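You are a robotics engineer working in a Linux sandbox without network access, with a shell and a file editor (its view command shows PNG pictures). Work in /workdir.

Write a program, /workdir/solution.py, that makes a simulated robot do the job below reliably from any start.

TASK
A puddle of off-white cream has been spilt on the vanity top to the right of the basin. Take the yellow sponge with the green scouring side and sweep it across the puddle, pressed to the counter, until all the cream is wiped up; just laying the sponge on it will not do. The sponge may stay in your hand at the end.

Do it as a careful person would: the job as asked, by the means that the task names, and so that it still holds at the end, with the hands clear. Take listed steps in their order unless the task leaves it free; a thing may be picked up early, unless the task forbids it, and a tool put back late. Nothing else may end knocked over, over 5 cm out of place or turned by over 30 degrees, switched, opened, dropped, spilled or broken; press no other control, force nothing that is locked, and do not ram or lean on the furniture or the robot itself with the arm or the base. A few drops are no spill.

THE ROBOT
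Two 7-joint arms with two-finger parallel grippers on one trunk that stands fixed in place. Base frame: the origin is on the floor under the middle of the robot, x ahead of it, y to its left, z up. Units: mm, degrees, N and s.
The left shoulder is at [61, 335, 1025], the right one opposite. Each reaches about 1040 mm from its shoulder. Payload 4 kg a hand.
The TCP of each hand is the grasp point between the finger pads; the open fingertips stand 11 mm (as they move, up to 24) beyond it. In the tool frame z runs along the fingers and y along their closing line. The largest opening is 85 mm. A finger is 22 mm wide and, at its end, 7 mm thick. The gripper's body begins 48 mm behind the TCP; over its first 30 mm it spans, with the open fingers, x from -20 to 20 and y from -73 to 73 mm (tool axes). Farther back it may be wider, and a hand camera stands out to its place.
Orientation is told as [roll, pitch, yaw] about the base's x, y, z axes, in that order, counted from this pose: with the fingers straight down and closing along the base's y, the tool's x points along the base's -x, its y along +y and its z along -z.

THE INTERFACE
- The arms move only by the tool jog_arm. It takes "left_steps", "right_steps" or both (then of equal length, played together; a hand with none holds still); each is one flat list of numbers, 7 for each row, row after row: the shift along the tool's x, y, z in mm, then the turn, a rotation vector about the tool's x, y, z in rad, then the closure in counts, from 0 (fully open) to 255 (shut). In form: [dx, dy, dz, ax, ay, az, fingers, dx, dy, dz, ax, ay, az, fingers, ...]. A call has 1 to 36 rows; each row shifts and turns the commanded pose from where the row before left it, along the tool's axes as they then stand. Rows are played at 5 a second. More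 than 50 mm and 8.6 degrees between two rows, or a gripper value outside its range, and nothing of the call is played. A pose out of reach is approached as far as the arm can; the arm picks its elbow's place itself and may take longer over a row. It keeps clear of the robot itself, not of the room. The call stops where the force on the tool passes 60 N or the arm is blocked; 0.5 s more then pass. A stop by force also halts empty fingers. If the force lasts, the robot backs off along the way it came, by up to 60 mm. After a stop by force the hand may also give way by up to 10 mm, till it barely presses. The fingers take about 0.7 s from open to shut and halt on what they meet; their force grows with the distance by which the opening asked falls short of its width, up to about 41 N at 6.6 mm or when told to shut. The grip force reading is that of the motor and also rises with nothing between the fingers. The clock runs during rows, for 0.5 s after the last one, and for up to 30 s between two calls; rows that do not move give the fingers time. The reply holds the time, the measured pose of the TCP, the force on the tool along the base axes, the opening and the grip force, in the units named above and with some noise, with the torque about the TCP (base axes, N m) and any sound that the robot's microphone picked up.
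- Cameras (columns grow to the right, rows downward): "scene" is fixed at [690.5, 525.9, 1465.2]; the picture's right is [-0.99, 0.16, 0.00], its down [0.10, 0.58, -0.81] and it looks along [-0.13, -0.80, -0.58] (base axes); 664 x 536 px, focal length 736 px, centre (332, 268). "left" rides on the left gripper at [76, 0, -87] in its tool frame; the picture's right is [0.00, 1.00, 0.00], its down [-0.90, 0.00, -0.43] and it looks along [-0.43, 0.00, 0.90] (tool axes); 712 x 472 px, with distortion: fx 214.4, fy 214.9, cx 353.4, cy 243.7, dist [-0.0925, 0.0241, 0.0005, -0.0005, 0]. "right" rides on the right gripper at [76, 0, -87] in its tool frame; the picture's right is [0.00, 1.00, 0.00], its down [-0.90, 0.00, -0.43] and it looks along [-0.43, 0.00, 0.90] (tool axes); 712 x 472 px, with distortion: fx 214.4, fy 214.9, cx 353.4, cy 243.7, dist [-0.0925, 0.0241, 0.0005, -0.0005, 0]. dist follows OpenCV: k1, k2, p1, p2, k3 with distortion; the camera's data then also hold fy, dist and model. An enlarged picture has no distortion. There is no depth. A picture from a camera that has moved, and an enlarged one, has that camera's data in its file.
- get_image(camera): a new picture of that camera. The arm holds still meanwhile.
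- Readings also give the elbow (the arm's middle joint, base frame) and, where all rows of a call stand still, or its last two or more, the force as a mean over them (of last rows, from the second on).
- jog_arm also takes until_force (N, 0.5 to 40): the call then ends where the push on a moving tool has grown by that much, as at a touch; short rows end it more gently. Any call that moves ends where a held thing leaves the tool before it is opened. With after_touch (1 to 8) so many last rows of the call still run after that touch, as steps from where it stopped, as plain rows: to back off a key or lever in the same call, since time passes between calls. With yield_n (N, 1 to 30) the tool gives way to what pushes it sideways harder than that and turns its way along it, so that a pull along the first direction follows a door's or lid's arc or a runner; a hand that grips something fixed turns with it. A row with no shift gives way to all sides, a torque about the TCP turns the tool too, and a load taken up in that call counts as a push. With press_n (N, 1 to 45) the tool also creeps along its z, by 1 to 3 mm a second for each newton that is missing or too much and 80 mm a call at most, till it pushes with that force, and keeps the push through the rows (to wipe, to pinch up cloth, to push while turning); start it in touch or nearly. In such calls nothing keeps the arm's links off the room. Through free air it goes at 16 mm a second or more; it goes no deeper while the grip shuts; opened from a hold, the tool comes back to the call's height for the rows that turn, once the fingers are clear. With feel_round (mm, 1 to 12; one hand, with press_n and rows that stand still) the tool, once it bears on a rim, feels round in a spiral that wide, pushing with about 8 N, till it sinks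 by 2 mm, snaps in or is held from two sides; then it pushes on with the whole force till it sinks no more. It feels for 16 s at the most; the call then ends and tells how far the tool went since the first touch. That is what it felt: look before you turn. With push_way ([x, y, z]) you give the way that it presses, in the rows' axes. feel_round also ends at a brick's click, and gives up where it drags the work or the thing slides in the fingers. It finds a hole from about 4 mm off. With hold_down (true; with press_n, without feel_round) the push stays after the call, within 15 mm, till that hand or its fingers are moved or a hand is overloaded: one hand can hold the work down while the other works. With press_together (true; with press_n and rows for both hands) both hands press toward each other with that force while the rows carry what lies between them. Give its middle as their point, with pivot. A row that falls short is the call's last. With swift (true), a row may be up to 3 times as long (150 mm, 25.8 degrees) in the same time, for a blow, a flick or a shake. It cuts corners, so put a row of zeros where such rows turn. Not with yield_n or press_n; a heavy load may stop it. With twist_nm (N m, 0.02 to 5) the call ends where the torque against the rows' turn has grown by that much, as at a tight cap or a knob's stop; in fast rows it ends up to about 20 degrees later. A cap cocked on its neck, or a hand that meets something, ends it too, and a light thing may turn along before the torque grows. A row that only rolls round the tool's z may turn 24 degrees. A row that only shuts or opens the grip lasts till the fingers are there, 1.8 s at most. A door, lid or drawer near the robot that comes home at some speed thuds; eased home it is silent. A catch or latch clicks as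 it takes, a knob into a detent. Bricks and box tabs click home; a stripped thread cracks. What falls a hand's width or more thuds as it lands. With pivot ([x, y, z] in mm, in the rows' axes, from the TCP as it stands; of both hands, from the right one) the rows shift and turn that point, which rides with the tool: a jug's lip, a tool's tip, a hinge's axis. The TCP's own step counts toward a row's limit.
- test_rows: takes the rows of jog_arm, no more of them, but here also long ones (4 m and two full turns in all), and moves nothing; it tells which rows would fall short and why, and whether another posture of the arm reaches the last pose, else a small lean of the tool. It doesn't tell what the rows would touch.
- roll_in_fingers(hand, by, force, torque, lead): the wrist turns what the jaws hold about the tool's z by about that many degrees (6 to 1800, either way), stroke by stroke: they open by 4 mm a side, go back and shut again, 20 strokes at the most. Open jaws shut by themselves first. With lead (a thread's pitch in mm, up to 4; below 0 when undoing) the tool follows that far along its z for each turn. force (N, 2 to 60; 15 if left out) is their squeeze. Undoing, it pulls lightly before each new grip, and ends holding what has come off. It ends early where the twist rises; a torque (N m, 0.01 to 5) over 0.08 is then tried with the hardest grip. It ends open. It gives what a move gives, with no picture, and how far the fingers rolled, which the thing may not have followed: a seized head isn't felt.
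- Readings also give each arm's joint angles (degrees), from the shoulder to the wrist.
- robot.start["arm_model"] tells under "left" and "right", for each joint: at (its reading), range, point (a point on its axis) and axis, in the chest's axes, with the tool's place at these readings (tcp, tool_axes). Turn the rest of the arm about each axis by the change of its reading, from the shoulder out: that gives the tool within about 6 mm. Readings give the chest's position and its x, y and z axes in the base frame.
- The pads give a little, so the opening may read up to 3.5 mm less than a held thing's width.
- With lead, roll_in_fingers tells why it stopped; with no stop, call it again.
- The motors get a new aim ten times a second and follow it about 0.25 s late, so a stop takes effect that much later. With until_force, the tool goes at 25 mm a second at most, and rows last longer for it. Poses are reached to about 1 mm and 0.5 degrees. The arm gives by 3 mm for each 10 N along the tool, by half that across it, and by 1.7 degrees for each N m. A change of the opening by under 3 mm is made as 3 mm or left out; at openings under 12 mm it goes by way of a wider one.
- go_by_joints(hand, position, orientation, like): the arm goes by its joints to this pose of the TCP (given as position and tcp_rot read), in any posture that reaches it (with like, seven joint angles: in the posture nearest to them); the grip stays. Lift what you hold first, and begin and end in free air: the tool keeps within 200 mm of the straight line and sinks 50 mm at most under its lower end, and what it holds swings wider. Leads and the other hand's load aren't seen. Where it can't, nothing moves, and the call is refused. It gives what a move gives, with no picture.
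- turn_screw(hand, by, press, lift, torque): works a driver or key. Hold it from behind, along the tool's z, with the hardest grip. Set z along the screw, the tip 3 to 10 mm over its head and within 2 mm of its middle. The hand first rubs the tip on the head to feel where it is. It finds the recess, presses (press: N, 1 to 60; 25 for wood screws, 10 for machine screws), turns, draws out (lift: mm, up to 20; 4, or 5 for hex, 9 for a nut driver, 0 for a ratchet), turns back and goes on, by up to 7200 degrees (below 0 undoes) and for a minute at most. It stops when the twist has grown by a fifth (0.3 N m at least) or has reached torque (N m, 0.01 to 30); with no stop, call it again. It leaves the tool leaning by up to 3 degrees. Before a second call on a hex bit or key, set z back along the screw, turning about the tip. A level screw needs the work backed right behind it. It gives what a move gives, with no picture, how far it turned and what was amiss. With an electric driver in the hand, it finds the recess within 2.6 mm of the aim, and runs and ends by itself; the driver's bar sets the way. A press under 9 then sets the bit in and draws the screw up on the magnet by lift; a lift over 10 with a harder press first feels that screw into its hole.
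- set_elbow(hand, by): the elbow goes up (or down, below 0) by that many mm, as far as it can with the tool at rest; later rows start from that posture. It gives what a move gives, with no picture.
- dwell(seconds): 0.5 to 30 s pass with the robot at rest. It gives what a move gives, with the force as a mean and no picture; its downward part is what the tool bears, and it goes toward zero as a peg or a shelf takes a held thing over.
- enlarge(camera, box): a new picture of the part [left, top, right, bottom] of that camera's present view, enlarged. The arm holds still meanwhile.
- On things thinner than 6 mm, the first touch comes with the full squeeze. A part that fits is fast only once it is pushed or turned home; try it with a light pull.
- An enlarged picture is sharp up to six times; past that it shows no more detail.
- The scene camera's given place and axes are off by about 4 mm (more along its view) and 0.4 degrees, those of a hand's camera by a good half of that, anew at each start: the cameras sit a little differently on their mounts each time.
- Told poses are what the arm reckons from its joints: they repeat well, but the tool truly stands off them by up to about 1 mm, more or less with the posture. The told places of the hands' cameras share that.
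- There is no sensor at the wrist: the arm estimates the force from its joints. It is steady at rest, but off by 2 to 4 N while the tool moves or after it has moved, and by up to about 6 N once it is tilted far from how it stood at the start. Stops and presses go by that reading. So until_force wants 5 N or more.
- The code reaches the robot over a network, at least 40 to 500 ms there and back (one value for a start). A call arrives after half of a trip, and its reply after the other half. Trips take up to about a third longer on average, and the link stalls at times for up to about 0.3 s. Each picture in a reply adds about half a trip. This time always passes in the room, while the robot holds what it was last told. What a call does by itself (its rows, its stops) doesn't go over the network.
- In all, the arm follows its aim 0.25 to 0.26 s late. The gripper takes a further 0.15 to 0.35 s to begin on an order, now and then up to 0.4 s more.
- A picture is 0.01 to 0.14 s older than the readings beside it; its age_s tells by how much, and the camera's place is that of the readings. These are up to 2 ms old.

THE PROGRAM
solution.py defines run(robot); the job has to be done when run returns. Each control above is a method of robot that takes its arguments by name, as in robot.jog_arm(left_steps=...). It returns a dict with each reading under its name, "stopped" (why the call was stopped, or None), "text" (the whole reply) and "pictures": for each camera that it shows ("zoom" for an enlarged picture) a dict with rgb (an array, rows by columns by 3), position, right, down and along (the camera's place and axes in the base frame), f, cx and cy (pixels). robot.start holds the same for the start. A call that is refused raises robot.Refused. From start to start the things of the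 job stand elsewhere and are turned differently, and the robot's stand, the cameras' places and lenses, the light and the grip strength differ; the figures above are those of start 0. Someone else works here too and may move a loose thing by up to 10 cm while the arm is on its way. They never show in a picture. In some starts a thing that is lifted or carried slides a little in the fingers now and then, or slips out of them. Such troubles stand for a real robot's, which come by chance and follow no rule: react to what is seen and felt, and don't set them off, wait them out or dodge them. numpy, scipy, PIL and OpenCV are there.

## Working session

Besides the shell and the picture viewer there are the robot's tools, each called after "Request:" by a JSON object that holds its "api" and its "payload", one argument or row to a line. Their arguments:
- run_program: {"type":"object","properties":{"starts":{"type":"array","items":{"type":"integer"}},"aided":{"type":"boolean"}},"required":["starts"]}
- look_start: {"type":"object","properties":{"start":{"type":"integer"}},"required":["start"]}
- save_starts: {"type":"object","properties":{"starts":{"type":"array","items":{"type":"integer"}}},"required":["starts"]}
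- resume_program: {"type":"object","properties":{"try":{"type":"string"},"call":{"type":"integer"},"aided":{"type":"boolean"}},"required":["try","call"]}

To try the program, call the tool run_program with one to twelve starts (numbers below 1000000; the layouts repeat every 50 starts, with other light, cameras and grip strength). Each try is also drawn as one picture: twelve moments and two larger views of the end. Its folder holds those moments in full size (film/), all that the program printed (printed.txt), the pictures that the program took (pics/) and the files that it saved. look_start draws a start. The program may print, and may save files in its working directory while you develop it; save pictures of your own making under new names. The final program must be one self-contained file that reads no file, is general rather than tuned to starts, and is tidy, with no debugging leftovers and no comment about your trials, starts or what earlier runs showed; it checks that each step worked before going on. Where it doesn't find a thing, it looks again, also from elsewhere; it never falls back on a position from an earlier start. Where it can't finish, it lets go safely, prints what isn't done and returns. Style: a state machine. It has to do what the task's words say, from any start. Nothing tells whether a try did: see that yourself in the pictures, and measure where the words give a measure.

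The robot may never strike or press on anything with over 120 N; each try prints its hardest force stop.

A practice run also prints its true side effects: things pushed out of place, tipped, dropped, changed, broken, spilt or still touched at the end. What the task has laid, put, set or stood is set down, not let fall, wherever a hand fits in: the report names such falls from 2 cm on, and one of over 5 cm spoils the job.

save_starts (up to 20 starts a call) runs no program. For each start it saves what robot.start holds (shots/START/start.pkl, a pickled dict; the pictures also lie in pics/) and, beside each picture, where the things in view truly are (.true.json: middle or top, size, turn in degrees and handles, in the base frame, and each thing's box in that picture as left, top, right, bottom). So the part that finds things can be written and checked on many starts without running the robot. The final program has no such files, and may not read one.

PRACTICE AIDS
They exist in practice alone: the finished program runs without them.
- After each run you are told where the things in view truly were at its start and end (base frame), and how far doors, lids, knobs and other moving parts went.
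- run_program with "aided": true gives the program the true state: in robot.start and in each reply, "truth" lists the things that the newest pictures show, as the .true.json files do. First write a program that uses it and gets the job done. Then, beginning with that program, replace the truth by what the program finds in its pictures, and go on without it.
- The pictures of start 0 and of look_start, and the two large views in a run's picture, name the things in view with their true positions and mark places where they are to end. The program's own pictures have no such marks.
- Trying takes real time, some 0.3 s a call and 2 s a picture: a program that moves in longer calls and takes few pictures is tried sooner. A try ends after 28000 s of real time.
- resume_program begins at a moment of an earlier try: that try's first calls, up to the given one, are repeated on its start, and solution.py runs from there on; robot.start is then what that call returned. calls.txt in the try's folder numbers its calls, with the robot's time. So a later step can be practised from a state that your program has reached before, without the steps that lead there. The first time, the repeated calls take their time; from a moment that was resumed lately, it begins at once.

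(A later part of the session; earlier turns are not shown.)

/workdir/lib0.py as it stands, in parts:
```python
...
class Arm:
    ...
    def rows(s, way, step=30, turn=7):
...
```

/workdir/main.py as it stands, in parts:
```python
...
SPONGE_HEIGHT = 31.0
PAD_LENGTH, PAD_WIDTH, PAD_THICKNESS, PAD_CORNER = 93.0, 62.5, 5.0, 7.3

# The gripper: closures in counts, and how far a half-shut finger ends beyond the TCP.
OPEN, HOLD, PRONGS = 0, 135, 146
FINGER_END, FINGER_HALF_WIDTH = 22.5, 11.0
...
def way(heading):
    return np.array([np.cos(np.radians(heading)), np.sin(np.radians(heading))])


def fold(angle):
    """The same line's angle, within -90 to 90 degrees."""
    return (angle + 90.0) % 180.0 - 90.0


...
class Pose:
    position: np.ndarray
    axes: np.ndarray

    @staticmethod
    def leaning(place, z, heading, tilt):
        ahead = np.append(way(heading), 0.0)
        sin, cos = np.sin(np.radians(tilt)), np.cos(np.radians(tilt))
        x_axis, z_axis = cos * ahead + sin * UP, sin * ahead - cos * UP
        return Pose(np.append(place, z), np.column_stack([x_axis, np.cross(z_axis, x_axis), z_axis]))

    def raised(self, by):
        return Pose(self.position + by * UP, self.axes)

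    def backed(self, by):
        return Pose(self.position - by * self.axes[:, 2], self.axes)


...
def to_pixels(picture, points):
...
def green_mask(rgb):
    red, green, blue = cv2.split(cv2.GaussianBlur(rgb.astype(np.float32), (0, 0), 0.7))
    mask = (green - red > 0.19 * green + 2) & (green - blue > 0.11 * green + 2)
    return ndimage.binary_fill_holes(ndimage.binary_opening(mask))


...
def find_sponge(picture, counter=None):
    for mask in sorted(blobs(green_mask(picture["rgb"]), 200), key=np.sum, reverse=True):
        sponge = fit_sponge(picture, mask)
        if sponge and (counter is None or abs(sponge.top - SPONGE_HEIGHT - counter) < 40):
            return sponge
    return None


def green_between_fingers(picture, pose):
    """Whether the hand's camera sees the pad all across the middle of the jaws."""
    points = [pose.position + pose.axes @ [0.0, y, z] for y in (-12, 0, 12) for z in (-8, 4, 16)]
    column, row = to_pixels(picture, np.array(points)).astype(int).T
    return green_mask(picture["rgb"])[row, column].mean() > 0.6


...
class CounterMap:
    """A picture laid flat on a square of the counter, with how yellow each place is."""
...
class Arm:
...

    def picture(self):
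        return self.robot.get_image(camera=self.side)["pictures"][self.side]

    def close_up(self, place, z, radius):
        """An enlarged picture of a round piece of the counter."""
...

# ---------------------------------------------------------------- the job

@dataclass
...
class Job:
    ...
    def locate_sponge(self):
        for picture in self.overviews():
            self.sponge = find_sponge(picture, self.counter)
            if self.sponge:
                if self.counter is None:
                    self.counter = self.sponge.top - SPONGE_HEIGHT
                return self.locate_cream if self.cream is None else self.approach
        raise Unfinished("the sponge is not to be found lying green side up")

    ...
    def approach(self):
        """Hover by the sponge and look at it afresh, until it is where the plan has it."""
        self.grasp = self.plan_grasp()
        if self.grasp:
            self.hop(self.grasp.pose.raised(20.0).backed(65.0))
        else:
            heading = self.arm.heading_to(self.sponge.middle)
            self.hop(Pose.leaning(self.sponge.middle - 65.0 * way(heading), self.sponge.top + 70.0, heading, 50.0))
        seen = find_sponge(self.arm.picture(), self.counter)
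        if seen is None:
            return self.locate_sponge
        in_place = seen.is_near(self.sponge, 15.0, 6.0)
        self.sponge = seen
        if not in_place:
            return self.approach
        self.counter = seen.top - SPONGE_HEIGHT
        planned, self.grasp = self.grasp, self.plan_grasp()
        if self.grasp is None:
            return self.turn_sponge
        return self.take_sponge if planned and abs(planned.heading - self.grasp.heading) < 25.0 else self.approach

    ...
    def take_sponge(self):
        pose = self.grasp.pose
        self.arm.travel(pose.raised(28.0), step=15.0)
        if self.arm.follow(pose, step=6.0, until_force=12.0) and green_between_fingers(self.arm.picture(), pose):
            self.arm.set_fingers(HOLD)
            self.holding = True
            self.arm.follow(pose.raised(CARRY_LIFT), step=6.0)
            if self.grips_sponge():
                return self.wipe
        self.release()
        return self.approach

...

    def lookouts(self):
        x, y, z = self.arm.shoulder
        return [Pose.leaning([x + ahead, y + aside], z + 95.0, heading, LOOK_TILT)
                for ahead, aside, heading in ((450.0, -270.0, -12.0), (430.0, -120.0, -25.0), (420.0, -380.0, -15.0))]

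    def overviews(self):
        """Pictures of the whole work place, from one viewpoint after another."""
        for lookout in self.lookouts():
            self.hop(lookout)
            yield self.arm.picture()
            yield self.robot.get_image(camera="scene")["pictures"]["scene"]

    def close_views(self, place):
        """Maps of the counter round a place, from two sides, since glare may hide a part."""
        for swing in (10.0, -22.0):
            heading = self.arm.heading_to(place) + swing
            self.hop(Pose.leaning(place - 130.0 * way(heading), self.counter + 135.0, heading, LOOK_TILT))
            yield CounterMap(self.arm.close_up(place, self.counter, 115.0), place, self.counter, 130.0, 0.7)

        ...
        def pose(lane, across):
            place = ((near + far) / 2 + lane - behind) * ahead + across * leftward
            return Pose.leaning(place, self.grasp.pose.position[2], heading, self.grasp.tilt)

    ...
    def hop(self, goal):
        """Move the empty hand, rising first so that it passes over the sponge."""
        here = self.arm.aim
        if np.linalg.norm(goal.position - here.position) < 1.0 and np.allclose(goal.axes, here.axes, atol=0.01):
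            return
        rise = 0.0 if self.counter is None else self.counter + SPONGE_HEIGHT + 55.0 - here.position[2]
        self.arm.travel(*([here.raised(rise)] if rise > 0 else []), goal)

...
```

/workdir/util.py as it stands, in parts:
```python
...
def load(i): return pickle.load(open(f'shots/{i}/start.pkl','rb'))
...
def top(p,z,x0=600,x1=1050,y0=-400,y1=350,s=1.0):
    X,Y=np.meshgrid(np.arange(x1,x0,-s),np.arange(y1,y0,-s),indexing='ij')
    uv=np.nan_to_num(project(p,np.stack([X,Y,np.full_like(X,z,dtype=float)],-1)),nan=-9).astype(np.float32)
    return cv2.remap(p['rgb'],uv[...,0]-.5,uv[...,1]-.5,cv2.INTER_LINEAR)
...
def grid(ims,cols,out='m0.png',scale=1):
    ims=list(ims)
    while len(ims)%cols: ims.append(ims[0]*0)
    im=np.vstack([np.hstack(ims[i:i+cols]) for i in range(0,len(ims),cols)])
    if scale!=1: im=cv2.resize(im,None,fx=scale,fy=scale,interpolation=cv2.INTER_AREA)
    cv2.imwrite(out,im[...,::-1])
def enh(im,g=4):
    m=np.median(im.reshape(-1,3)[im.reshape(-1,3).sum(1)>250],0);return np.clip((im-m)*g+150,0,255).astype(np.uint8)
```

Request:
{"api": "run_program", "payload": {
  "starts": [0,14]
}}

```text
start 0: the program ran to its end; ended at 58 s after 38 calls; force stops 0; side effects: none; picture: runs/007_start0/film.png
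truly, at the start (base frame, mm): sponge middle [751.0, -101.0, 896.0]; makeup mirror head middle [788.0, -358.0, 1173.0], turned to 37.0 degrees (shut -20.0, open 200.0); mirror light knob middle [759.0, -315.0, 918.0], turned to 0.0 degrees (shut 0.0, open 90.0); mirror cord middle [691.0, -417.0, 887.0]; makeup mirror middle [788.0, -358.0, 1030.0], turned -146.0 degrees
truly, at the end (base frame, mm): sponge middle [762.0, -77.0, 896.0]; pink lotion cap middle [938.0, -114.0, 998.0], turned -96.0 degrees; pink lotion bottle middle [938.0, -114.0, 937.0], turned -96.0 degrees; black body mist bottle middle [993.0, -60.0, 968.0], turned -102.0 degrees; paper towel roll middle [885.0, -200.0, 1021.0], turned 110.0 degrees; mouthwash bottle middle [1078.0, 19.0, 1009.0], turned -104.0 degrees; makeup mirror head middle [788.0, -358.0, 1173.0], turned to 37.0 degrees (shut -20.0, open 200.0); brow gel bottle middle [1022.0, -115.0, 927.0], turned -90.0 degrees; mirror cord middle [691.0, -417.0, 887.0]; roll-on perfume bottle middle [1005.0, -167.0, 929.0], turned -90.0 degrees; purple body mist bottle middle [1088.0, -63.0, 957.0], turned -60.0 degrees; cold tap lever middle [1052.0, 386.0, 949.0], turned to 0.0 degrees (shut 0.0, open 75.0)
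truly, parts that move: makeup mirror head turns from -20 (shut) to 200 (open) degrees: 37 at the start, 37 to 37 on the way, 37 at the end; mirror light knob turns from 0 (shut) to 90 (open) degrees: 0 at the start, 0 to 0 on the way, 0 at the end; pink lotion spray button slides from 0 (shut) to 5 (open) mm: -0 at the start, -0 to -0 on the way, -0 at the end; right vanity drawer slides from 0 (shut) to 360 (open) mm: 0 at the start, 0 to 0 on the way, 0 at the end; eye wash box flap turns from 0 (shut) to 160 (open) degrees: -0 at the start, -0 to -0 on the way, -0 at the end; cold tap lever turns from 0 (shut) to 75 (open) degrees: 0 at the start, 0 to 0 on the way, 0 at the end
im[766.5 -52.3 900.6] at[768.1, -52.7, 911.7] [0.5, 45.8, 169.2] F[-3.1, 2.0, 14.0] op41.2 ff8.6 j[ 43.  52.  17.  70.  16.  18. -40.]  
   l t29.6 n19 aim[802.9 132.3 900.6] at[803.4, 125.4, 910.9] [1.0, 45.9, 169.1] F[-2.5, -2.4, 10.6] op41.2 ff8.3 j[ 17.  46.   1.  82.  19.   7. -24.]  
   l t31.0 n4 aim[827.3 127.5 900.6] at[826.5, 125.1, 910.3] [0.5, 45.5, 169.0] F[-7.8, 2.9, 12.3] op41.2 ff8.3 j[ 16.  48.  -1.  76.  19.  11. -22.]  
   l t31.8 n1 aim[827.3 127.5 898.6] at[826.4, 124.7, 909.6] [0.5, 45.7, 169.0] F[-7.7, 2.6, 12.9] op41.2 ff8.4 j[ 16.  48.  -0.  76.  19.  10. -22.]  
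   l t36.2 n19 aim[791.  -57.1 898.6] at[795.0, -51.4, 909.5] [-0.4, 45.8, 168.9] F[-0.3, 9.1, 11.6] op41.2 ff8.2 j[ 40.  54.  16.  64.  15.  21. -38.]  
   l t38.1 n7 aim[742.1 -47.5 898.6] at[747.0, -47.6, 909.3] [0.5, 46.1, 169.2] F[2.4, 1.4, 9.1] op40.9 ff7.7 j[ 46.  50.  20.  76.  16.  14. -41.]  
   l t42.5 n19 aim[778.4 137.2 898.6] at[779.4, 129.7, 908.9] [0.9, 45.9, 169.0] F[-3.4, -3.6, 12.1] op41.2 ff8.5 j[ 19.  43.   4.  88.  21.   3. -26.]  
   l t43.9 n4 aim[802.9 132.3 898.6] at[802.0, 129.6, 908.0] [0.5, 45.5, 169.0] F[-7.9, 2.5, 11.5] op41.2 ff9.1 j[ 17.  46.   1.  82.  21.   7. -25.]  
   l t48.9 n22 aim[761.7 -76.8 898.6] at[765.6, -71.3, 907.9] [-0.3, 45.7, 169.1] F[0.5, 7.3, 10.8] op41.2 ff9.1 j[ 44.  53.  17.  68.  19.  20. -44.]  
   l t50.3 n4 aim[761.7 -76.8 917.5] at[762.3, -75.9, 917.4] [0.0, 45.0, 168.9] F[-1.8, 2.8, 3.5] op40.9 ff6.6 j[ 44.  52.  16.  67.  19.  22. -43.]  
   l t52.2 n4 aim[761.7 -76.8 917.5] at[762.0, -76.5, 916.9] [-0.1, 45.1, 168.9] F[-4.3, 2.5, 0.3] op85.1 ff0.0 j[ 44.  52.  16.  67.  19.  22. -43.]  
   l t54.0 n6 aim[744.4 -73.4 980.1] at[744.3, -73.6, 979.7] [-0.1, 45.1, 168.9] F[-3.1, 2.1, 2.4] op85.1 ff0.0 j[ 44.  46.  14.  67.  19.  28. -41.]  
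  -> (array([ 749.6, -100.4]), np.float64(912.8), np.float64(-6.3)) counter 881.8 grasp (-6, 45) cream (array([744. ,  -8.2]), array([825.2,  86.3]))
STATE inspect
   l t55.8 n6 aim[ 657.5   66.6 1016.8] at[656.9, 66.7, 1016.2] [0.2, 40.1, 168.1] F[-2.7, 3.7, 2.8] op85.1 ff0.0 j[ 34.  26.   8.  93.  17.  24. -30.]  
   l t57.8 n5 aim[ 691.5  129.7 1016.8] at[692.0, 129.6, 1016.6] [0.0, 39.9, 135.8] F[-3.4, 2.1, 2.7] op85.1 ff0.0 j[-22.  39. -50.  84.  17.  32.  21.]  
  -> (array([ 749.6, -100.4]), np.float64(912.8), np.float64(-6.3)) counter 881.8 grasp (-6, 45) cream (array([744. ,  -8.2]), array([825.2,  86.3]))
Done: the cream is wiped up and the sponge lies on the counter.

start 14: the program ran to its end; ended at 83 s after 48 calls; force stops 0; side effects: none; picture: runs/007_start14/film.png
truly, at the start (base frame, mm): sponge middle [944.0, 86.0, 896.0]; makeup mirror head middle [838.0, -258.0, 1173.0], turned to 37.0 degrees (shut -20.0, open 200.0); mirror cord middle [741.0, -317.0, 887.0]; night light middle [679.0, -482.0, 1218.0], turned 180.0 degrees; mirror light knob middle [809.0, -215.0, 918.0], turned to 0.0 degrees (shut 0.0, open 90.0)
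truly, at the end (base frame, mm): sponge middle [825.0, 14.0, 896.0]; night light middle [679.0, -482.0, 1218.0], turned 180.0 degrees; pink lotion spray button middle [988.0, -14.0, 1006.0], slid to -0.0 (shut 0.0, open 5.0); pink lotion cap middle [988.0, -14.0, 998.0], turned -96.0 degrees; pink lotion bottle middle [988.0, -14.0, 937.0], turned -96.0 degrees; black body mist spray button middle [1043.0, 40.0, 1068.0], slid to -0.0 (shut 0.0, open 5.0); black body mist cap middle [1043.0, 40.0, 1062.0], turned -102.0 degrees; black body mist bottle middle [1043.0, 40.0, 968.0], turned -102.0 degrees; paper towel roll middle [935.0, -100.0, 1021.0], turned 110.0 degrees; mouthwash bottle middle [1128.0, 119.0, 1009.0], turned -104.0 degrees; brow gel cap middle [1072.0, -15.0, 975.0], turned -90.0 degrees; brow gel bottle middle [1072.0, -15.0, 927.0], turned -90.0 degrees; mouthwash cap middle [1128.0, 119.0, 1128.0], turned -104.0 degrees; roll-on perfume cap middle [1055.0, -67.0, 983.0], turned -90.0 degrees; roll-on perfume bottle middle [1055.0, -67.0, 929.0], turned -90.0 degrees; purple body mist cap middle [1138.0, 37.0, 1040.0], turned -60.0 degrees
truly, parts that move: makeup mirror head turns from -20 (shut) to 200 (open) degrees: 37 at the start, 37 to 37 on the way, 37 at the end; mirror light knob turns from 0 (shut) to 90 (open) degrees: 0 at the start, 0 to 0 on the way, 0 at the end; pink lotion spray button slides from 0 (shut) to 5 (open) mm: -0 at the start, -0 to -0 on the way, -0 at the end; black body mist spray button slides from 0 (shut) to 5 (open) mm: -0 at the start, -0 to -0 on the way, -0 at the end; hair mist spray button slides from 0 (shut) to 5 (open) mm: -0 at the start, -0 to -0 on the way, -0 at the end
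80.3 229.3 903. ] at[879.8, 228.1, 911.5] [-0.1, 45.5, 172.5] F[-7.2, -1.9, 9.0] op41.6 ff8.0 j[  2.  53.  -9.  67.  21.  16. -16.]  
   l t52.9 n1 aim[880.3 229.3 901. ] at[880.0, 228.1, 910.7] [-0.1, 45.6, 172.5] F[-6.9, -1.8, 10.6] op41.6 ff8.0 j[  3.  53.  -9.  67.  21.  16. -16.]  
   l t57.6 n20 aim[856.   36.2 901. ] at[859.3, 43.5, 911.1] [-0.8, 45.8, 172.6] F[-1.7, 6.2, 9.0] op41.6 ff7.5 j[ 27.  56.   6.  58.  22.  23. -36.]  
   l t59.7 n7 aim[804.1  42.7 901. ] at[808.4, 43.9, 910.6] [0.0, 46.1, 172.7] F[2.7, -0.8, 9.2] op41.2 ff6.9 j[ 32.  50.  12.  73.  23.  15. -41.]  
   l t60.5 n1 aim[804.1  42.7 899. ] at[808.9, 43.9, 910.0] [-0.1, 46.1, 172.7] F[2.6, -0.6, 9.3] op41.6 ff7.1 j[ 32.  50.  12.  73.  23.  15. -41.]  
   l t61.4 n1 aim[804.1  42.7 897. ] at[808.5, 43.7, 909.2] [0.0, 46.2, 172.7] F[3.2, -0.9, 9.7] op41.6 ff7.8 j[ 32.  50.  12.  73.  23.  14. -41.]  
   l t66.2 n20 aim[828.4 235.8 897. ] at[830.1, 227.7, 909.1] [0.6, 46.1, 172.6] F[-3.0, -7.5, 13.3] op41.6 ff9.1 j[  3.  47.  -7.  81.  26.   7. -23.]  
   l t67.6 n4 aim[854.3 232.5 897. ] at[853.4, 230.4, 908.3] [0.1, 45.7, 172.5] F[-8.7, -1.6, 11.5] op42.0 ff8.3 j[  2.  50.  -9.  75.  26.  11. -21.]  
   l t72.7 n22 aim[827.   14.6 897. ] at[830.0, 21.4, 907.5] [-0.8, 45.8, 172.7] F[-0.5, 6.3, 10.3] op41.6 ff8.8 j[ 32.  54.  10.  64.  24.  21. -42.]  
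   l t74.4 n5 aim[827.   14.6 917.6] at[826.6, 15.5, 917.6] [-0.4, 45.1, 172.6] F[-1.8, 1.0, 1.7] op41.2 ff6.3 j[ 31.  53.   8.  63.  24.  23. -40.]  
   l t76.5 n4 aim[827.   14.6 917.6] at[826.8, 15.5, 917.3] [-0.4, 45.2, 172.6] F[-1.3, -0.2, 0.1] op85.1 ff0.0 j[ 31.  54.   8.  63.  24.  23. -40.]  
   l t78.3 n6 aim[809.4  16.8 980.3] at[808.6, 17.0, 979.9] [-0.4, 45.2, 172.6] F[-1.2, -0.4, -0.2] op85.1 ff0.0 j[ 31.  47.   6.  64.  23.  28. -38.]  
  -> (array([942.2,  85.3]), np.float64(912.9), np.float64(-18.4)) counter 881.9 grasp (-18, 45) cream (array([798.3,  85.5]), array([885.1, 185.6]))
STATE inspect
   l t80.3 n6 aim[ 712.1  145.3 1016.9] at[711.8, 146.0, 1016.3] [-0.2, 40.1, 175.5] F[-1.8, -1.2, -1.2] op85.1 ff0.1 j[ 22.  29.   3.  88.  21.  26. -31.]  
   l t82.6 n5 aim[ 736.9  212.5 1016.9] at[736.6, 213.0, 1016.5] [0.0, 40.2, 143.9] F[-2.6, -0.2, -0.2] op85.1 ff0.1 j[-28.  43. -52.  80.  22.  35.  17.]  
  -> (array([942.2,  85.3]), np.float64(912.9), np.float64(-18.4)) counter 881.9 grasp (-18, 45) cream (array([798.3,  85.5]), array([885.1, 185.6]))
Done: the cream is wiped up and the sponge lies on the counter.
```

```bash
cd /workdir; ls runs; cut -c1-175 runs/007_start14/printed.txt | head -42; ls runs/007_start14/pics
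```

```text
003_start0
004_start0
005_start0
006_start14
007_start0
007_start14
STATE make_room
   r t2.4 n8 aim[ 381.  -335.5 1159.8] at[380.7, -335.1, 1159.7] [0.0, 0.1, -20.0] F[-1.1, -1.7, -1.2] op85.1 ff0.1 j[-12.   1. -11.  84.   0.  94. 161.]  
   l t8.3 n26 aim[ 509.4   65.1 1119.8] at[509.3, 65.8, 1119.7] [0.0, 40.0, 167.8] F[-1.1, -0.4, -1.0] op85.1 ff0.0 j[ 40.   5.  -1. 101.  28.  41. -45.]  
  -> None counter None grasp None cream None
STATE locate_sponge
  -> (array([974.7,  85.6]), np.float64(891.8), np.float64(-76.8)) counter 860.8 grasp None cream None
STATE locate_cream
   l t11.3 n9 aim[723.  149.2 995.8] at[723.6, 149.1, 995.4] [0.1, 39.8, 176.2] F[-2.3, 0.6, 0.3] op85.1 ff0.0 j[ 21.  31.   2.  87.  22.  24. -33.]  
  -> (array([974.7,  85.6]), np.float64(891.8), np.float64(-76.8)) counter 860.8 grasp None cream (array([798.3,  85.5]), array([885.1, 185.6]))
STATE approach
   l t14.6 n7 aim[912.  102.7 961.8] at[912.2, 101.7, 961.6] [-0.2, 49.8, 164.7] F[-2.3, 0.7, 0.2] op85.1 ff0.1 j[ 10.  56. -12.  52.  21.  22. -13.]  
  -> (array([943.3,  84.4]), np.float64(912.8), np.float64(-77.3)) counter 860.8 grasp None cream (array([798.3,  85.5]), array([885.1, 185.6]))
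STATE approach
   l t16.7 n2 aim[880.7 102.1 982.8] at[880.7, 102.4, 982.1] [-0.1, 49.7, 164.2] F[-1.5, -1.7, -1.1] op85.1 ff0.0 j[ 10.  51. -11.  61.  21.  20. -14.]  
  -> (array([943.8,  84.4]), np.float64(912.0), np.float64(-77.3)) counter 881.0 grasp None cream (array([798.3,  85.5]), array([885.1, 185.6]))
STATE turn_sponge
   l t18.6 n5 aim[935.5  93.2 953.9] at[935.1, 93.3, 953.2] [0.1, 55.0, 133.4] F[-1.7, -0.6, 0.3] op35.9 ff0.1 j[ -6.  77. -66.  28.  30.  44.  42.]  
   l t20.7 n6 aim[935.5  93.2 922.9] at[936.2, 93.5, 927.0] [0.1, 55.4, 133.6] F[-2.5, -0.4, 4.9] op35.9 ff0.1 j[ -7.  79. -66.  31.  30.  40.  43.]  
   l t26.2 n24 aim[932.1  81.3 922.9] at[932.9, 82.7, 927.4] [0.6, 55.3, -164.9] F[-1.2, 0.7, 4.3] op35.9 ff0.3 j[ 33.  70.  26.  34.  22.  38. -60.]  
   l t27.8 n5 aim[932.1  81.3 967.9] at[932.7, 83.0, 967.4] [0.3, 54.9, -165.0] F[-2.4, 1.2, -2.1] op35.9 ff0.1 j[ 32.  68.  24.  31.  21.  43. -56.]  
   l t29.9 n4 aim[932.1  81.3 967.9] at[932.6, 83.0, 967.7] [0.2, 54.9, -165.1] F[-2.4, 1.1, -2.0] op85.1 ff0.0 j[ 32.  68.  24.  31.  21.  43. -56.]  
  -> (array([943.8,  84.4]), np.float64(912.0), np.float64(-15.8)) counter 881.0 grasp None cream (array([798.3,  85.5]), array([885.1, 185.6]))
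STATE approach
   l t31.8 n5 aim[899.6  96.9 982.7] at[899.1, 98.0, 983.1] [-0.4, 45.0, 163.7] F[-1.6, -0.5, -0.1] op85.1 ff0.1 j[ 11.  56. -11.  47.  14.  34.  -6.]  
  -> (array([942.2,  85.3]), np.float64(912.9), np.float64(-18.4)) counter 881.9 grasp (-18, 45) cream (array([798.3,  85.5]), array([885.1, 185.6]))
STATE take_sponge
   l t33.6 n4 aim[942.2  85.3 945.6] at[941.8, 86.9, 945.5] [0.2, 45.2, 161.9] F[-0.7, 0.5, 0.3] op85.1 ff0.1 j[ 11.  66. -14.  31.  13.  39.  -0.]  
   l t35.4 n5 aim[942.2  85.3 917.6] at[942.5, 86.5, 916.7] [0.2, 45.2, 161.8] F[-1.7, -0.8, -0.2] op85.1 ff0.1 j[ 11.  68. -14.  33.  13.  35.  -0.]  
   l t37.7 n4 aim[942.2  85.3 917.6] at[942.6, 86.5, 920.4] [0.3, 45.2, 161.9] F[-2.9, 1.5, 3.2] op40.9 ff5.0 j[ 11.  68. -14.  32.  13.  36.  -0.]  
   l t38.9 n3 aim[942.2  85.3 933.6] at[942.6, 86.6, 932.9] [0.3, 44.9, 161.9] F[-2.8, 1.4, 0.9] op40.5 ff4.6 j[ 11.  67. -14.  30.  13.  38.   0.]  
  -> (array([942.2,  85.3]), np.float64(912.9), np.float64(-18.4)) counter 881.9 grasp (-18, 45) cream (array([798.3,  85.5]), array([885.1, 185.6]))
STATE wipe
   l t41.1 n7 aim[830.1  39.4 933.6] at[830.7, 41.5, 933.2] [0.1, 45.2, 172.7] F[-2.3, 0.3, 0.6] op40.5 ff4.0 j[ 29.  51.   8.  65.  19.  22. -34.]  
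   l t42.3 n3 aim[830.1  39.4 923.6] at[830.1, 40.9, 923.4] [0.1, 45.2, 172.7] F[-1.6, 0.1, 1.4] op40.9 ff4.5 j[ 29.  52.   8.  65.  20.  21. -35.]  
   l t43.4 n2 aim[830.1  39.4 911.6] at[830.9, 40.6, 917.0] [0.2, 45.6, 172.7] F[-1.8, 0.1, 5.6] op41.2 ff6.4 j[ 29.  52.   9.  66.  20.  19. -35.]  
   l t44.2 n1 aim[830.1  39.4 907.8] at[831.3, 40.5, 914.9] [0.2, 45.7, 172.7] F[-2.0, 0.2, 6.6] op41.2 ff6.1 j[ 30.  52.   9.  66.  20.  19. -36.]  
   l t45.1 n1 aim[830.1  39.4 905. ] at[831.4, 40.0, 913.8] [0.2, 45.8, 172.7] F[-2.3, 1.7, 8.7] op41.6 ff7.1 j[ 30.  53.  10.  66.  20.  19. -36.]  
   l t46.0 n1 aim[830.1  39.4 903. ] at[831.6, 40.4, 912.6] [0.3, 45.9, 172.7] F[-3.9, 1.8, 9.7] op41.6 ff7.7 j[ 30.  53.  10.  66.  20.  18. -36.]  
   l t50.6 n20 aim[854.3 232.5 903. ] at[855.7, 227.4, 912.1] [0.3, 45.8, 172.6] F[-0.1, -4.6, 7.1] op41.2 ff6.8 j[  3.  50.  -8.  74.  21.  12. -17.]  
   l t52.1 n4 aim[880.3 229.3 903. ] at[879.8, 228.1, 911.5] [-0.1, 45.5, 172.5] F[-7.2, -1.9, 9.0] op41.6 ff8.0 j[  2.  53.  -9.  67.  21.  16. -16.]  
   l t52.9 n1 aim[880.3 229.3 901. ] at[880.0, 228.1, 910.7] [-0.1, 45.6, 172.5] F[-6.9, -1.8, 10.6] op41.6 ff8.0 j[  3.  53.  -9.  67.  21.  16. -16.]  
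   l t57.6 n20 aim[856.   36.2 901. ] at[859.3, 43.5, 911.1] [-0.8, 45.8, 172.6] F[-1.7, 6.2, 9.0] op41.6 ff7.5 j[ 27.  56.   6.  58.  22.  23. -36.]  
000_left.json
000_left.png
000_right.json
000_right.png
000_scene.json
000_scene.png
004_left.json
004_left.png
005_left.json
005_left.png
007_left.json
007_left.png
008_zoom.json
008_zoom.png
011_left.json
011_left.png
013_left.json
013_left.png
023_left.json
023_left.png
026_left.json
026_left.png
056_left.json
056_left.png
057_zoom.json
057_zoom.png
059_left.json
059_left.png
060_zoom.json
060_zoom.png
```

View /workdir/runs/007_start14/film.png

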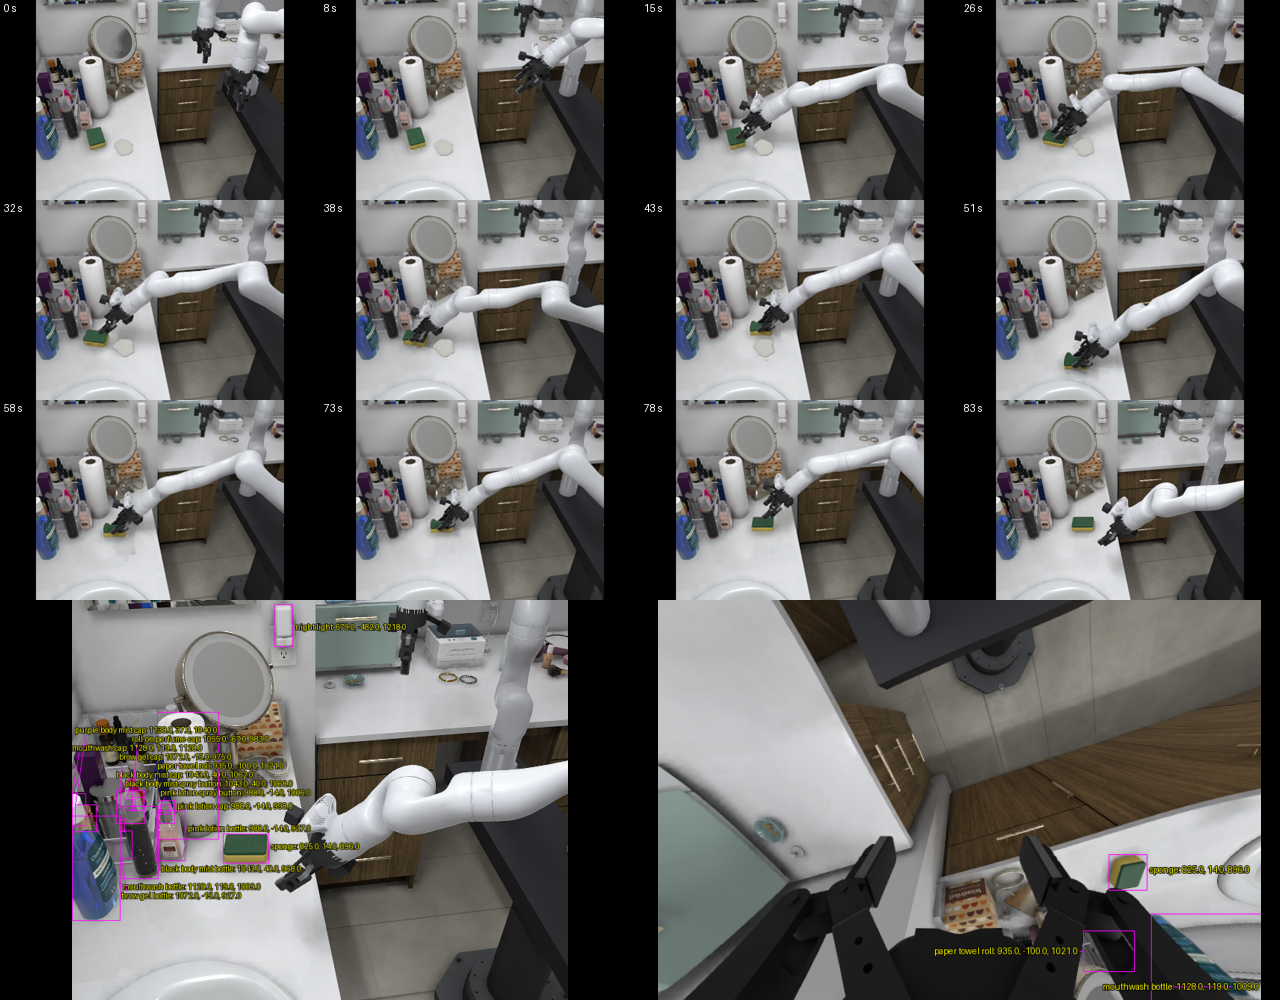

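```bash
cd /workdir; python3 - <<'E'
s=open('main.py').read()
s=s.replace("93.0, 62.5, 5.0, 7.3","94.0, 63.5, 5.0, 7.3").replace("OPEN, HOLD, PRONGS = 0, 135, 146","OPEN, HOLD, PRONGS = 0, 152, 146")
s=s.replace('''def green_between_fingers(picture, pose):
    """Whether the hand's camera sees the pad all across the middle of the jaws."""
    points = [pose.position + pose.axes @ [0.0, y, z] for y in (-12, 0, 12) for z in (-8, 4, 16)]
    column, row = to_pixels(picture, np.array(points)).astype(int).T
    return green_mask(picture["rgb"])[row, column].mean() > 0.6
''','''def lies_between_fingers(picture, sponge, heading):
    """Whether the part of the pad that the gripper does not hide is where it is expected."""
    lengthwise = heading + fold(sponge.angle - heading)
    points = [[*(sponge.middle + ahead * way(lengthwise) + aside * way(lengthwise + 90)), sponge.top]
              for ahead in (-12, 4, 20, 34) for aside in (-20, 0, 20)]
    column, row = to_pixels(picture, np.array(points)).astype(int).T
    return green_mask(picture["rgb"])[row, column].mean() > 0.8
''')
s=s.replace("green_between_fingers(self.arm.picture(), pose):","lies_between_fingers(self.picture(), self.sponge, self.grasp.heading):")
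a=s.index("    def picture(self):\n        return self.robot.get_image"); b=s.index("\n# ---------------------------------------------------------------- the job")
s=s[:a].rstrip()+"\n\n"+s[b:]
s=s.replace('''    def lookouts(self):''','''    def picture(self, camera="left"):
        return self.robot.get_image(camera=camera)["pictures"][camera]

    def enlarged(self, camera, whole, place, z, radius):
        """An enlarged picture of a round piece of what the camera's whole picture shows."""
        rim = np.array([[*(place + radius * way(angle)), z] for angle in range(0, 360, 30)])
        pixels = np.clip(to_pixels(whole, rim), 0, whole["rgb"].shape[1::-1])
        box = [int(value) for value in (*pixels.min(axis=0), *pixels.max(axis=0))]
        return self.robot.enlarge(camera=camera, box=box)["pictures"]["zoom"]

    def see_sponge(self, camera="left"):
        whole = self.picture(camera)
        rough = find_sponge(whole, self.counter)
        return rough and find_sponge(self.enlarged(camera, whole, rough.middle, rough.top, 80.0), self.counter)

    def lookouts(self):''')
s=s.replace('''        """Pictures of the whole work place, from one viewpoint after another."""
        for lookout in self.lookouts():
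            self.hop(lookout)
            yield self.arm.picture()
            yield self.robot.get_image(camera="scene")["pictures"]["scene"]
''','''        """Cameras that overlook the work place, from one viewpoint after another."""
        for lookout in self.lookouts():
            self.hop(lookout)
            yield from ("left", "scene")
''')
s=s.replace('''        for picture in self.overviews():
            self.sponge = find_sponge(picture, self.counter)''','''        for camera in self.overviews():
            self.sponge = self.see_sponge(camera)''')
s=s.replace('''        for picture in self.overviews():
            rough = CounterMap(picture,''','''        for camera in self.overviews():
            rough = CounterMap(self.picture(camera),''')
s=s.replace("seen = find_sponge(self.arm.picture(), self.counter)","seen = self.see_sponge()")
s=s.replace("            yield CounterMap(self.arm.close_up(place, self.counter, 115.0), place, self.counter, 130.0, 0.7)","            picture = self.enlarged(\"left\", self.picture(), place, self.counter, 115.0)\n            yield CounterMap(picture, place, self.counter, 130.0, 0.7)")
open('main.py','w').write(s)
E
cat main.py dev_tail.py > solution.py; python3 -c "import solution"
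cat >> util.py <<'E'
import glob,os,re
from PIL import Image
def pic(path):
    p=json.load(open(path[:-4]+'.json'));p['rgb']=np.array(Image.open(path).convert('RGB'));return p
E
cat > chk.py <<'E'
import sys; from util import *
pat=sys.argv[1]; rows=[]
for d in sorted(glob.glob(f'runs/{pat}_start*'),key=lambda d:(d.split('_')[0],int(d.split('start')[1]))):
    zs=[pic(f) for f in sorted(glob.glob(d+'/pics/*_zoom.png'))]
    # close views of the puddle: camera about 250 mm over the counter
    zs=[z for z in zs if 1105<z['position'][2]<1160 and z['along'][2]<-0.95]
    if len(zs)<3: print(d,'few views');continue
    z=zs[0];c=np.array(z['position'][:2])+130*np.array(z['along'][:2])/np.hypot(*z['along'][:2])
    ims=[enh(top(p,880,c[0]-125,c[0]+125,c[1]-125,c[1]+125,.8)[:312,:312],4) for p in (zs[0],zs[-2],zs[-1])]
    im=np.hstack(ims).copy();cv2.putText(im,d[5:],(5,20),0,.6,(255,0,0),2);rows.append(im)
grid(rows,2)
E
cat > summ.py <<'E'
import sys,glob,re
for d in sorted(glob.glob(f'runs/{sys.argv[1]}_start*'),key=lambda d:(d.split('_')[0],int(d.split('start')[1]))):
    t=open(d+'/printed.txt').read().split('\n')
    st=[l[6:] for l in t if l.startswith('STATE')]
    ab={'make_room':'','locate_sponge':'S','locate_cream':'C','approach':'a','turn_sponge':'T','take_sponge':'G','wipe':'W','inspect':'I'}
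    g=[t[i-1] for i,l in enumerate(t) if l=='STATE take_sponge']
    ch=[]
    for l in g:
        l=l.replace('np.float64','').replace('array','');ch.append(l[5:l.index('cream')])
    zs=[float(m.group(1)) for l in t for m in [re.search(r'at\[[^,]+,[^,]+, ([\d.]+)\]',l)] if m]
    print(d[5:],''.join(ab.get(s,'<'+s+'>') for s in st),'minz',min(zs) if zs else None,ch,[l for l in t if l][-1][:90])
E
```

```text
(no output)
```

Request:
{"api": "run_program", "payload": {
  "starts": [2,7,13,15,20,22,30,31,32,12]
}}

```text
start 2: the program ran to its end; ended at 416 s after 258 calls; force stops 0; side effects: none; picture: runs/008_start2/film.png
truly, at the start (base frame, mm): sponge middle [670.0, 15.0, 896.0]; mirror cord middle [691.0, -367.0, 887.0]; mirror light knob middle [759.0, -265.0, 918.0], turned to 0.0 degrees (shut 0.0, open 90.0); makeup mirror head middle [788.0, -308.0, 1173.0], turned to 37.0 degrees (shut -20.0, open 200.0); makeup mirror middle [788.0, -308.0, 1030.0], turned -146.0 degrees; tissue box middle [716.0, -480.0, 936.0], turned -90.0 degrees
truly, at the end (base frame, mm): sponge middle [700.0, -10.0, 896.0]; paper towel roll middle [885.0, -150.0, 1021.0], turned 110.0 degrees; pink lotion bottle middle [938.0, -64.0, 937.0], turned -96.0 degrees; mirror light knob middle [759.0, -265.0, 918.0], turned to 0.0 degrees (shut 0.0, open 90.0); black body mist bottle middle [993.0, -10.0, 968.0], turned -102.0 degrees; makeup mirror middle [788.0, -308.0, 1030.0], turned -146.0 degrees; roll-on perfume bottle middle [1005.0, -117.0, 929.0], turned -90.0 degrees; hair mist bottle middle [1013.0, -151.0, 943.0], turned 110.0 degrees; mirror cord middle [691.0, -367.0, 887.0]; rose mist bottle middle [914.0, -292.0, 933.0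], turned -125.0 degrees; makeup mirror head middle [788.0, -308.0, 1173.0], turned to 37.0 degrees (shut -20.0, open 200.0); eye wash box middle [956.0, -258.0, 936.0], turned -95.0 degrees; right vanity drawer middle [822.0, -284.0, 752.0], slid to 0.0 (shut 0.0, open 360.0); mouthwash bottle middle [1078.0, 69.0, 1009.0], turned -104.0 degrees; body scrub jar middle [1066.0, -142.0, 950.0], turned -90.0 degrees; peony mist bottle middle [957.0, -328.0, 933.0], turned -125.0 degrees
truly, parts that move: mirror light knob turns from 0 (shut) to 90 (open) degrees: 0 at the start, 0 to 0 on the way, 0 at the end; makeup mirror head turns from -20 (shut) to 200 (open) degrees: 37 at the start, 37 to 37 on the way, 37 at the end; pink lotion spray button slides from 0 (shut) to 5 (open) mm: -0 at the start, -0 to -0 on the way, -0 at the end; right vanity drawer slides from 0 (shut) to 360 (open) mm: 0 at the start, 0 to 0 on the way, 0 at the end; hot tap lever turns from 0 (shut) to 75 (open) degrees: 0 at the start, 0 to 0 on the way, 0 at the end; right basin door turns from 0 (shut) to 100 (open) degrees: 0 at the start, 0 to 0 on the way, 0 at the end; eye wash box flap turns from 0 (shut) to 160 (open) degrees: -0 at the start, -0 to -0 on the way, -0 at the end
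   l t394.2 n5 aim[ 652.2  110.6 1015.2] at[651.6, 113.7, 1014.9] [0.2, 39.8, 171.6] F[-1.6, -2.1, 0.5] op84.9 ff0.2 j[  66.   76.  120.   98.   81.  -88. -137.]  
   l t396.5 n5 aim[ 682.1  175.7 1015.2] at[681.4, 178.6, 1015.1] [-0.1, 39.8, 139.1] F[-2.3, -0.8, 0.7] op84.9 ff0.1 j[ 46.  64. 102.  92.  76. -99. -95.]  
  -> (array([698. , -13.2]), np.float64(911.2), np.float64(-8.1)) counter 880.2 grasp (-8, 45) cream (array([701.8, 101. ]), array([747.3, 180.1]))
STATE locate_sponge
   l t399.3 n8 aim[ 508.4   65.  1119.7] at[507.7, 66.9, 1120.0] [0.2, 39.9, 168.0] F[-1.1, -3.4, -0.3] op84.9 ff0.0 j[  85.   67.  136.  103.   99.  -96. -139.]  
  -> (array([698.3, -12.5]), np.float64(909.9), np.float64(-8.5)) counter 880.2 grasp (-8, 45) cream (array([701.8, 101. ]), array([747.3, 180.1]))
STATE approach
   l t402.0 n8 aim[652.9  -5.7 981.9] at[652.6, -2.9, 980.7] [0.1, 44.8, 171.9] F[-0.7, -1.4, -0.5] op84.9 ff0.1 j[  76.   85.  119.   94.   77.  -79. -154.]  
  -> (array([697.8, -12.7]), np.float64(911.4), np.float64(-8.5)) counter 880.4 grasp (-8, 45) cream (array([701.8, 101. ]), array([747.3, 180.1]))
STATE take_sponge
   l t403.9 n4 aim[697.8 -12.7 944.1] at[697.3, -9.6, 943.4] [0.1, 44.9, 171.8] F[-2.2, -2.6, 0.5] op84.9 ff0.1 j[  71.   88.  116.   88.   72.  -75. -156.]  
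   l t405.7 n5 aim[697.8 -12.7 916.1] at[696.9, -10.2, 915.4] [0.2, 44.9, 171.8] F[-1.4, -1.5, 0.9] op84.9 ff0.1 j[  72.   91.  114.   90.   70.  -73. -156.]  
   l t408.2 n4 aim[697.8 -12.7 916.1] at[696.2, -10.0, 919.3] [0.1, 45.0, 171.7] F[-2.9, -0.5, 4.6] op35.6 ff7.5 j[  72.   91.  114.   90.   70.  -73. -156.]  
   l t409.4 n3 aim[697.8 -12.7 932.1] at[697.3, -9.7, 931.1] [0.0, 44.7, 171.6] F[-0.2, -2.4, 0.7] op35.3 ff5.9 j[  72.   89.  115.   89.   72.  -74. -156.]  
  -> (array([697.8, -12.7]), np.float64(911.4), np.float64(-8.5)) counter 880.4 grasp (-8, 45) cream (array([701.8, 101. ]), array([747.3, 180.1]))
   l t410.9 n4 aim[697.8 -12.7 916.1] at[697.4, -9.9, 919.7] [0.1, 45.1, 171.8] F[-2.1, -2.3, 6.4] op35.6 ff7.5 j[  72.   91.  114.   90.   70.  -73. -156.]  
   l t414.0 n4 aim[697.8 -12.7 916.1] at[696.9, -10.0, 921.1] [0.4, 45.4, 172.0] F[-1.4, -2.9, -0.1] op84.9 ff0.0 j[  72.   91.  114.   90.   70.  -73. -156.]  
   l t415.8 n6 aim[680.4 -10.1 978.8] at[679.7, -7.9, 977.4] [0.0, 45.0, 171.8] F[-0.2, -2.0, -0.2] op84.9 ff0.0 j[  73.   85.  118.   89.   76.  -77. -156.]  
Not done: the cream has not been seen to be all wiped up, since too many attempts to wipe.

start 7: the program ran to its end; ended at 69 s after 40 calls; force stops 0; side effects: none; picture: runs/008_start7/film.png
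truly, at the start (base frame, mm): sponge middle [763.0, -77.0, 896.0]
truly, at the end (base frame, mm): sponge middle [759.0, -76.0, 896.0]; pink lotion spray button middle [938.0, -114.0, 1006.0], slid to -0.0 (shut 0.0, open 5.0); pink lotion cap middle [938.0, -114.0, 998.0], turned -96.0 degrees; night light middle [629.0, -582.0, 1218.0], turned 180.0 degrees; pink lotion bottle middle [938.0, -114.0, 937.0], turned -96.0 degrees; black body mist spray button middle [993.0, -60.0, 1068.0], slid to -0.0 (shut 0.0, open 5.0); black body mist cap middle [993.0, -60.0, 1062.0], turned -102.0 degrees; black body mist bottle middle [993.0, -60.0, 968.0], turned -102.0 degrees; paper towel roll middle [885.0, -200.0, 1021.0], turned 110.0 degrees; makeup mirror head middle [788.0, -358.0, 1173.0], turned to 37.0 degrees (shut -20.0, open 200.0); mouthwash bottle middle [1078.0, 19.0, 1009.0], turned -104.0 degrees; brow gel cap middle [1022.0, -115.0, 975.0], turned -90.0 degrees; mirror cord middle [691.0, -417.0, 887.0]; brow gel bottle middle [1022.0, -115.0, 927.0], turned -90.0 degrees; tissue box middle [716.0, -530.0, 936.0], turned -90.0 degrees; roll-on perfume bottle middle [1005.0, -167.0, 929.0], turned -90.0 degrees
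truly, parts that move: makeup mirror head turns from -20 (shut) to 200 (open) degrees: 37 at the start, 37 to 37 on the way, 37 at the end; mirror light knob turns from 0 (shut) to 90 (open) degrees: 0 at the start, 0 to 0 on the way, 0 at the end; pink lotion spray button slides from 0 (shut) to 5 (open) mm: -0 at the start, -0 to -0 on the way, -0 at the end; black body mist spray button slides from 0 (shut) to 5 (open) mm: -0 at the start, -0 to -0 on the way, -0 at the end; hair mist spray button slides from 0 (shut) to 5 (open) mm: -0 at the start, -0 to -0 on the way, -0 at the end; cold tap lever turns from 0 (shut) to 75 (open) degrees: 0 at the start, 0 to 0 on the way, 0 at the end; right vanity drawer slides from 0 (shut) to 360 (open) mm: 0 at the start, 0 to 0 on the way, 0 at the end; eye wash box flap turns from 0 (shut) to 160 (open) degrees: -0 at the start, -0 to -0 on the way, -0 at the end
 l t32.8 n1 aim[754.7 -51.9 904.2] at[756.1, -52.4, 914.6] [0.3, 50.9, 169.0] F[-3.9, 1.9, 12.5] op36.0 ff7.5 j[ 55.  53.  36.  79. -29.   8.  -5.]  
   l t37.4 n20 aim[791.8 136.2 904.2] at[791.7, 129.5, 914.2] [0.6, 51.0, 168.9] F[-3.9, -4.9, 10.9] op36.0 ff7.2 j[ 20.  44.   5.  90. -14.  -5.   8.]  
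   l t38.9 n4 aim[818.6 130.9 904.2] at[816.5, 129.2, 913.5] [0.2, 50.6, 168.8] F[-8.6, 0.7, 11.2] op36.4 ff8.4 j[ 20.  46.   6.  84. -15.  -1.   8.]  
   l t39.8 n1 aim[818.6 130.9 902.2] at[817.2, 128.6, 912.6] [0.2, 50.7, 168.8] F[-8.8, 0.8, 12.6] op36.4 ff8.6 j[ 20.  47.   6.  84. -15.  -1.   8.]  
   l t44.5 n20 aim[781.5 -57.2 902.2] at[785.4, -50.3, 913.0] [-0.7, 51.0, 168.8] F[-0.1, 7.5, 11.3] op36.4 ff7.7 j[ 52.  56.  36.  72. -25.  11. -10.]  
   l t46.5 n7 aim[728.  -46.6 902.2] at[733.0, -45.9, 913.6] [0.1, 51.3, 169.0] F[5.2, 0.2, 12.3] op36.0 ff7.5 j[ 57.  51.  36.  85. -24.   4.  -9.]  
   l t51.2 n20 aim[765.  141.5 902.2] at[764.8, 134.6, 913.1] [0.7, 51.1, 168.9] F[-3.3, -4.5, 12.2] op36.0 ff7.7 j[20. 42.  6. 96. -7. -8.  1.]  
   l t52.7 n4 aim[791.8 136.2 902.2] at[789.9, 133.8, 912.7] [0.3, 50.7, 168.8] F[-8.1, 1.2, 12.1] op36.4 ff8.3 j[20. 44.  6. 90. -7. -5.  1.]  
   l t57.7 n22 aim[749.9 -76.4 902.2] at[754.2, -70.8, 912.7] [-0.6, 51.0, 168.8] F[-1.1, 7.5, 12.7] op36.4 ff8.0 j[ 58.  55.  40.  76. -27.  11. -11.]  
   l t59.2 n4 aim[749.9 -76.4 919.6] at[750.4, -74.7, 921.9] [-0.4, 50.4, 168.7] F[-0.9, 3.3, 4.4] op35.6 ff5.4 j[ 58.  54.  40.  76. -27.  13. -11.]  
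   l t61.9 n4 aim[749.9 -76.4 919.6] at[751.2, -74.4, 922.0] [-0.1, 50.2, 168.7] F[-2.9, 0.6, 0.9] op84.8 ff0.0 j[ 58.  54.  40.  76. -27.  13. -10.]  
   l t63.9 n6 aim[731.1 -72.7 980.7] at[731.2, -72.8, 981.2] [-0.1, 49.9, 168.7] F[-2.6, 0.6, 0.4] op84.8 ff0.1 j[ 61.  49.  44.  76. -24.  19. -11.]  
  -> (array([763.7, -75.9]), np.float64(915.8), np.float64(83.7)) counter 884.8 grasp (-84, 50) cream (array([735.9,  -8.6]), array([822. ,  90.1]))
STATE inspect
   l t65.9 n6 aim[ 651.9   68.5 1019.8] at[651.3, 68.1, 1019.8] [0.0, 40.0, 167.8] F[-2.5, 0.9, 0.7] op84.8 ff0.0 j[ 54.  28.  38.  94. -19.  24.   1.]  
   l t68.3 n5 aim[ 685.9  131.6 1019.8] at[685.5, 130.9, 1020.6] [0.1, 39.7, 135.8] F[-1.8, 0.1, 0.2] op84.8 ff0.1 j[ -2.  30. -15.  86. -27.  34.  54.]  
  -> (array([763.7, -75.9]), np.float64(915.8), np.float64(83.7)) counter 884.8 grasp (-84, 50) cream (array([735.9,  -8.6]), array([822. ,  90.1]))
Done: the cream is wiped up and the sponge lies on the counter.

start 13: the program ran to its end; ended at 134 s after 84 calls; force stops 0; side effects: none; picture: runs/008_start13/film.png
truly, at the start (base frame, mm): sponge middle [864.0, -25.0, 896.0]; mirror cord middle [741.0, -367.0, 887.0]; mirror light knob middle [809.0, -265.0, 918.0], turned to 0.0 degrees (shut 0.0, open 90.0); night light middle [679.0, -532.0, 1218.0], turned 180.0 degrees; makeup mirror head middle [838.0, -308.0, 1173.0], turned to 37.0 degrees (shut -20.0, open 200.0)
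truly, at the end (base frame, mm): sponge middle [770.0, -17.0, 896.0]; pink lotion spray button middle [988.0, -64.0, 1006.0], slid to -0.0 (shut 0.0, open 5.0); pink lotion cap middle [988.0, -64.0, 998.0], turned -96.0 degrees; pink lotion bottle middle [988.0, -64.0, 937.0], turned -96.0 degrees; night light middle [679.0, -532.0, 1218.0], turned 180.0 degrees; black body mist bottle middle [1043.0, -10.0, 968.0], turned -102.0 degrees; paper towel roll middle [935.0, -150.0, 1021.0], turned 110.0 degrees; mouthwash bottle middle [1128.0, 69.0, 1009.0], turned -104.0 degrees; brow gel bottle middle [1072.0, -65.0, 927.0], turned -90.0 degrees; roll-on perfume bottle middle [1055.0, -117.0, 929.0], turned -90.0 degrees
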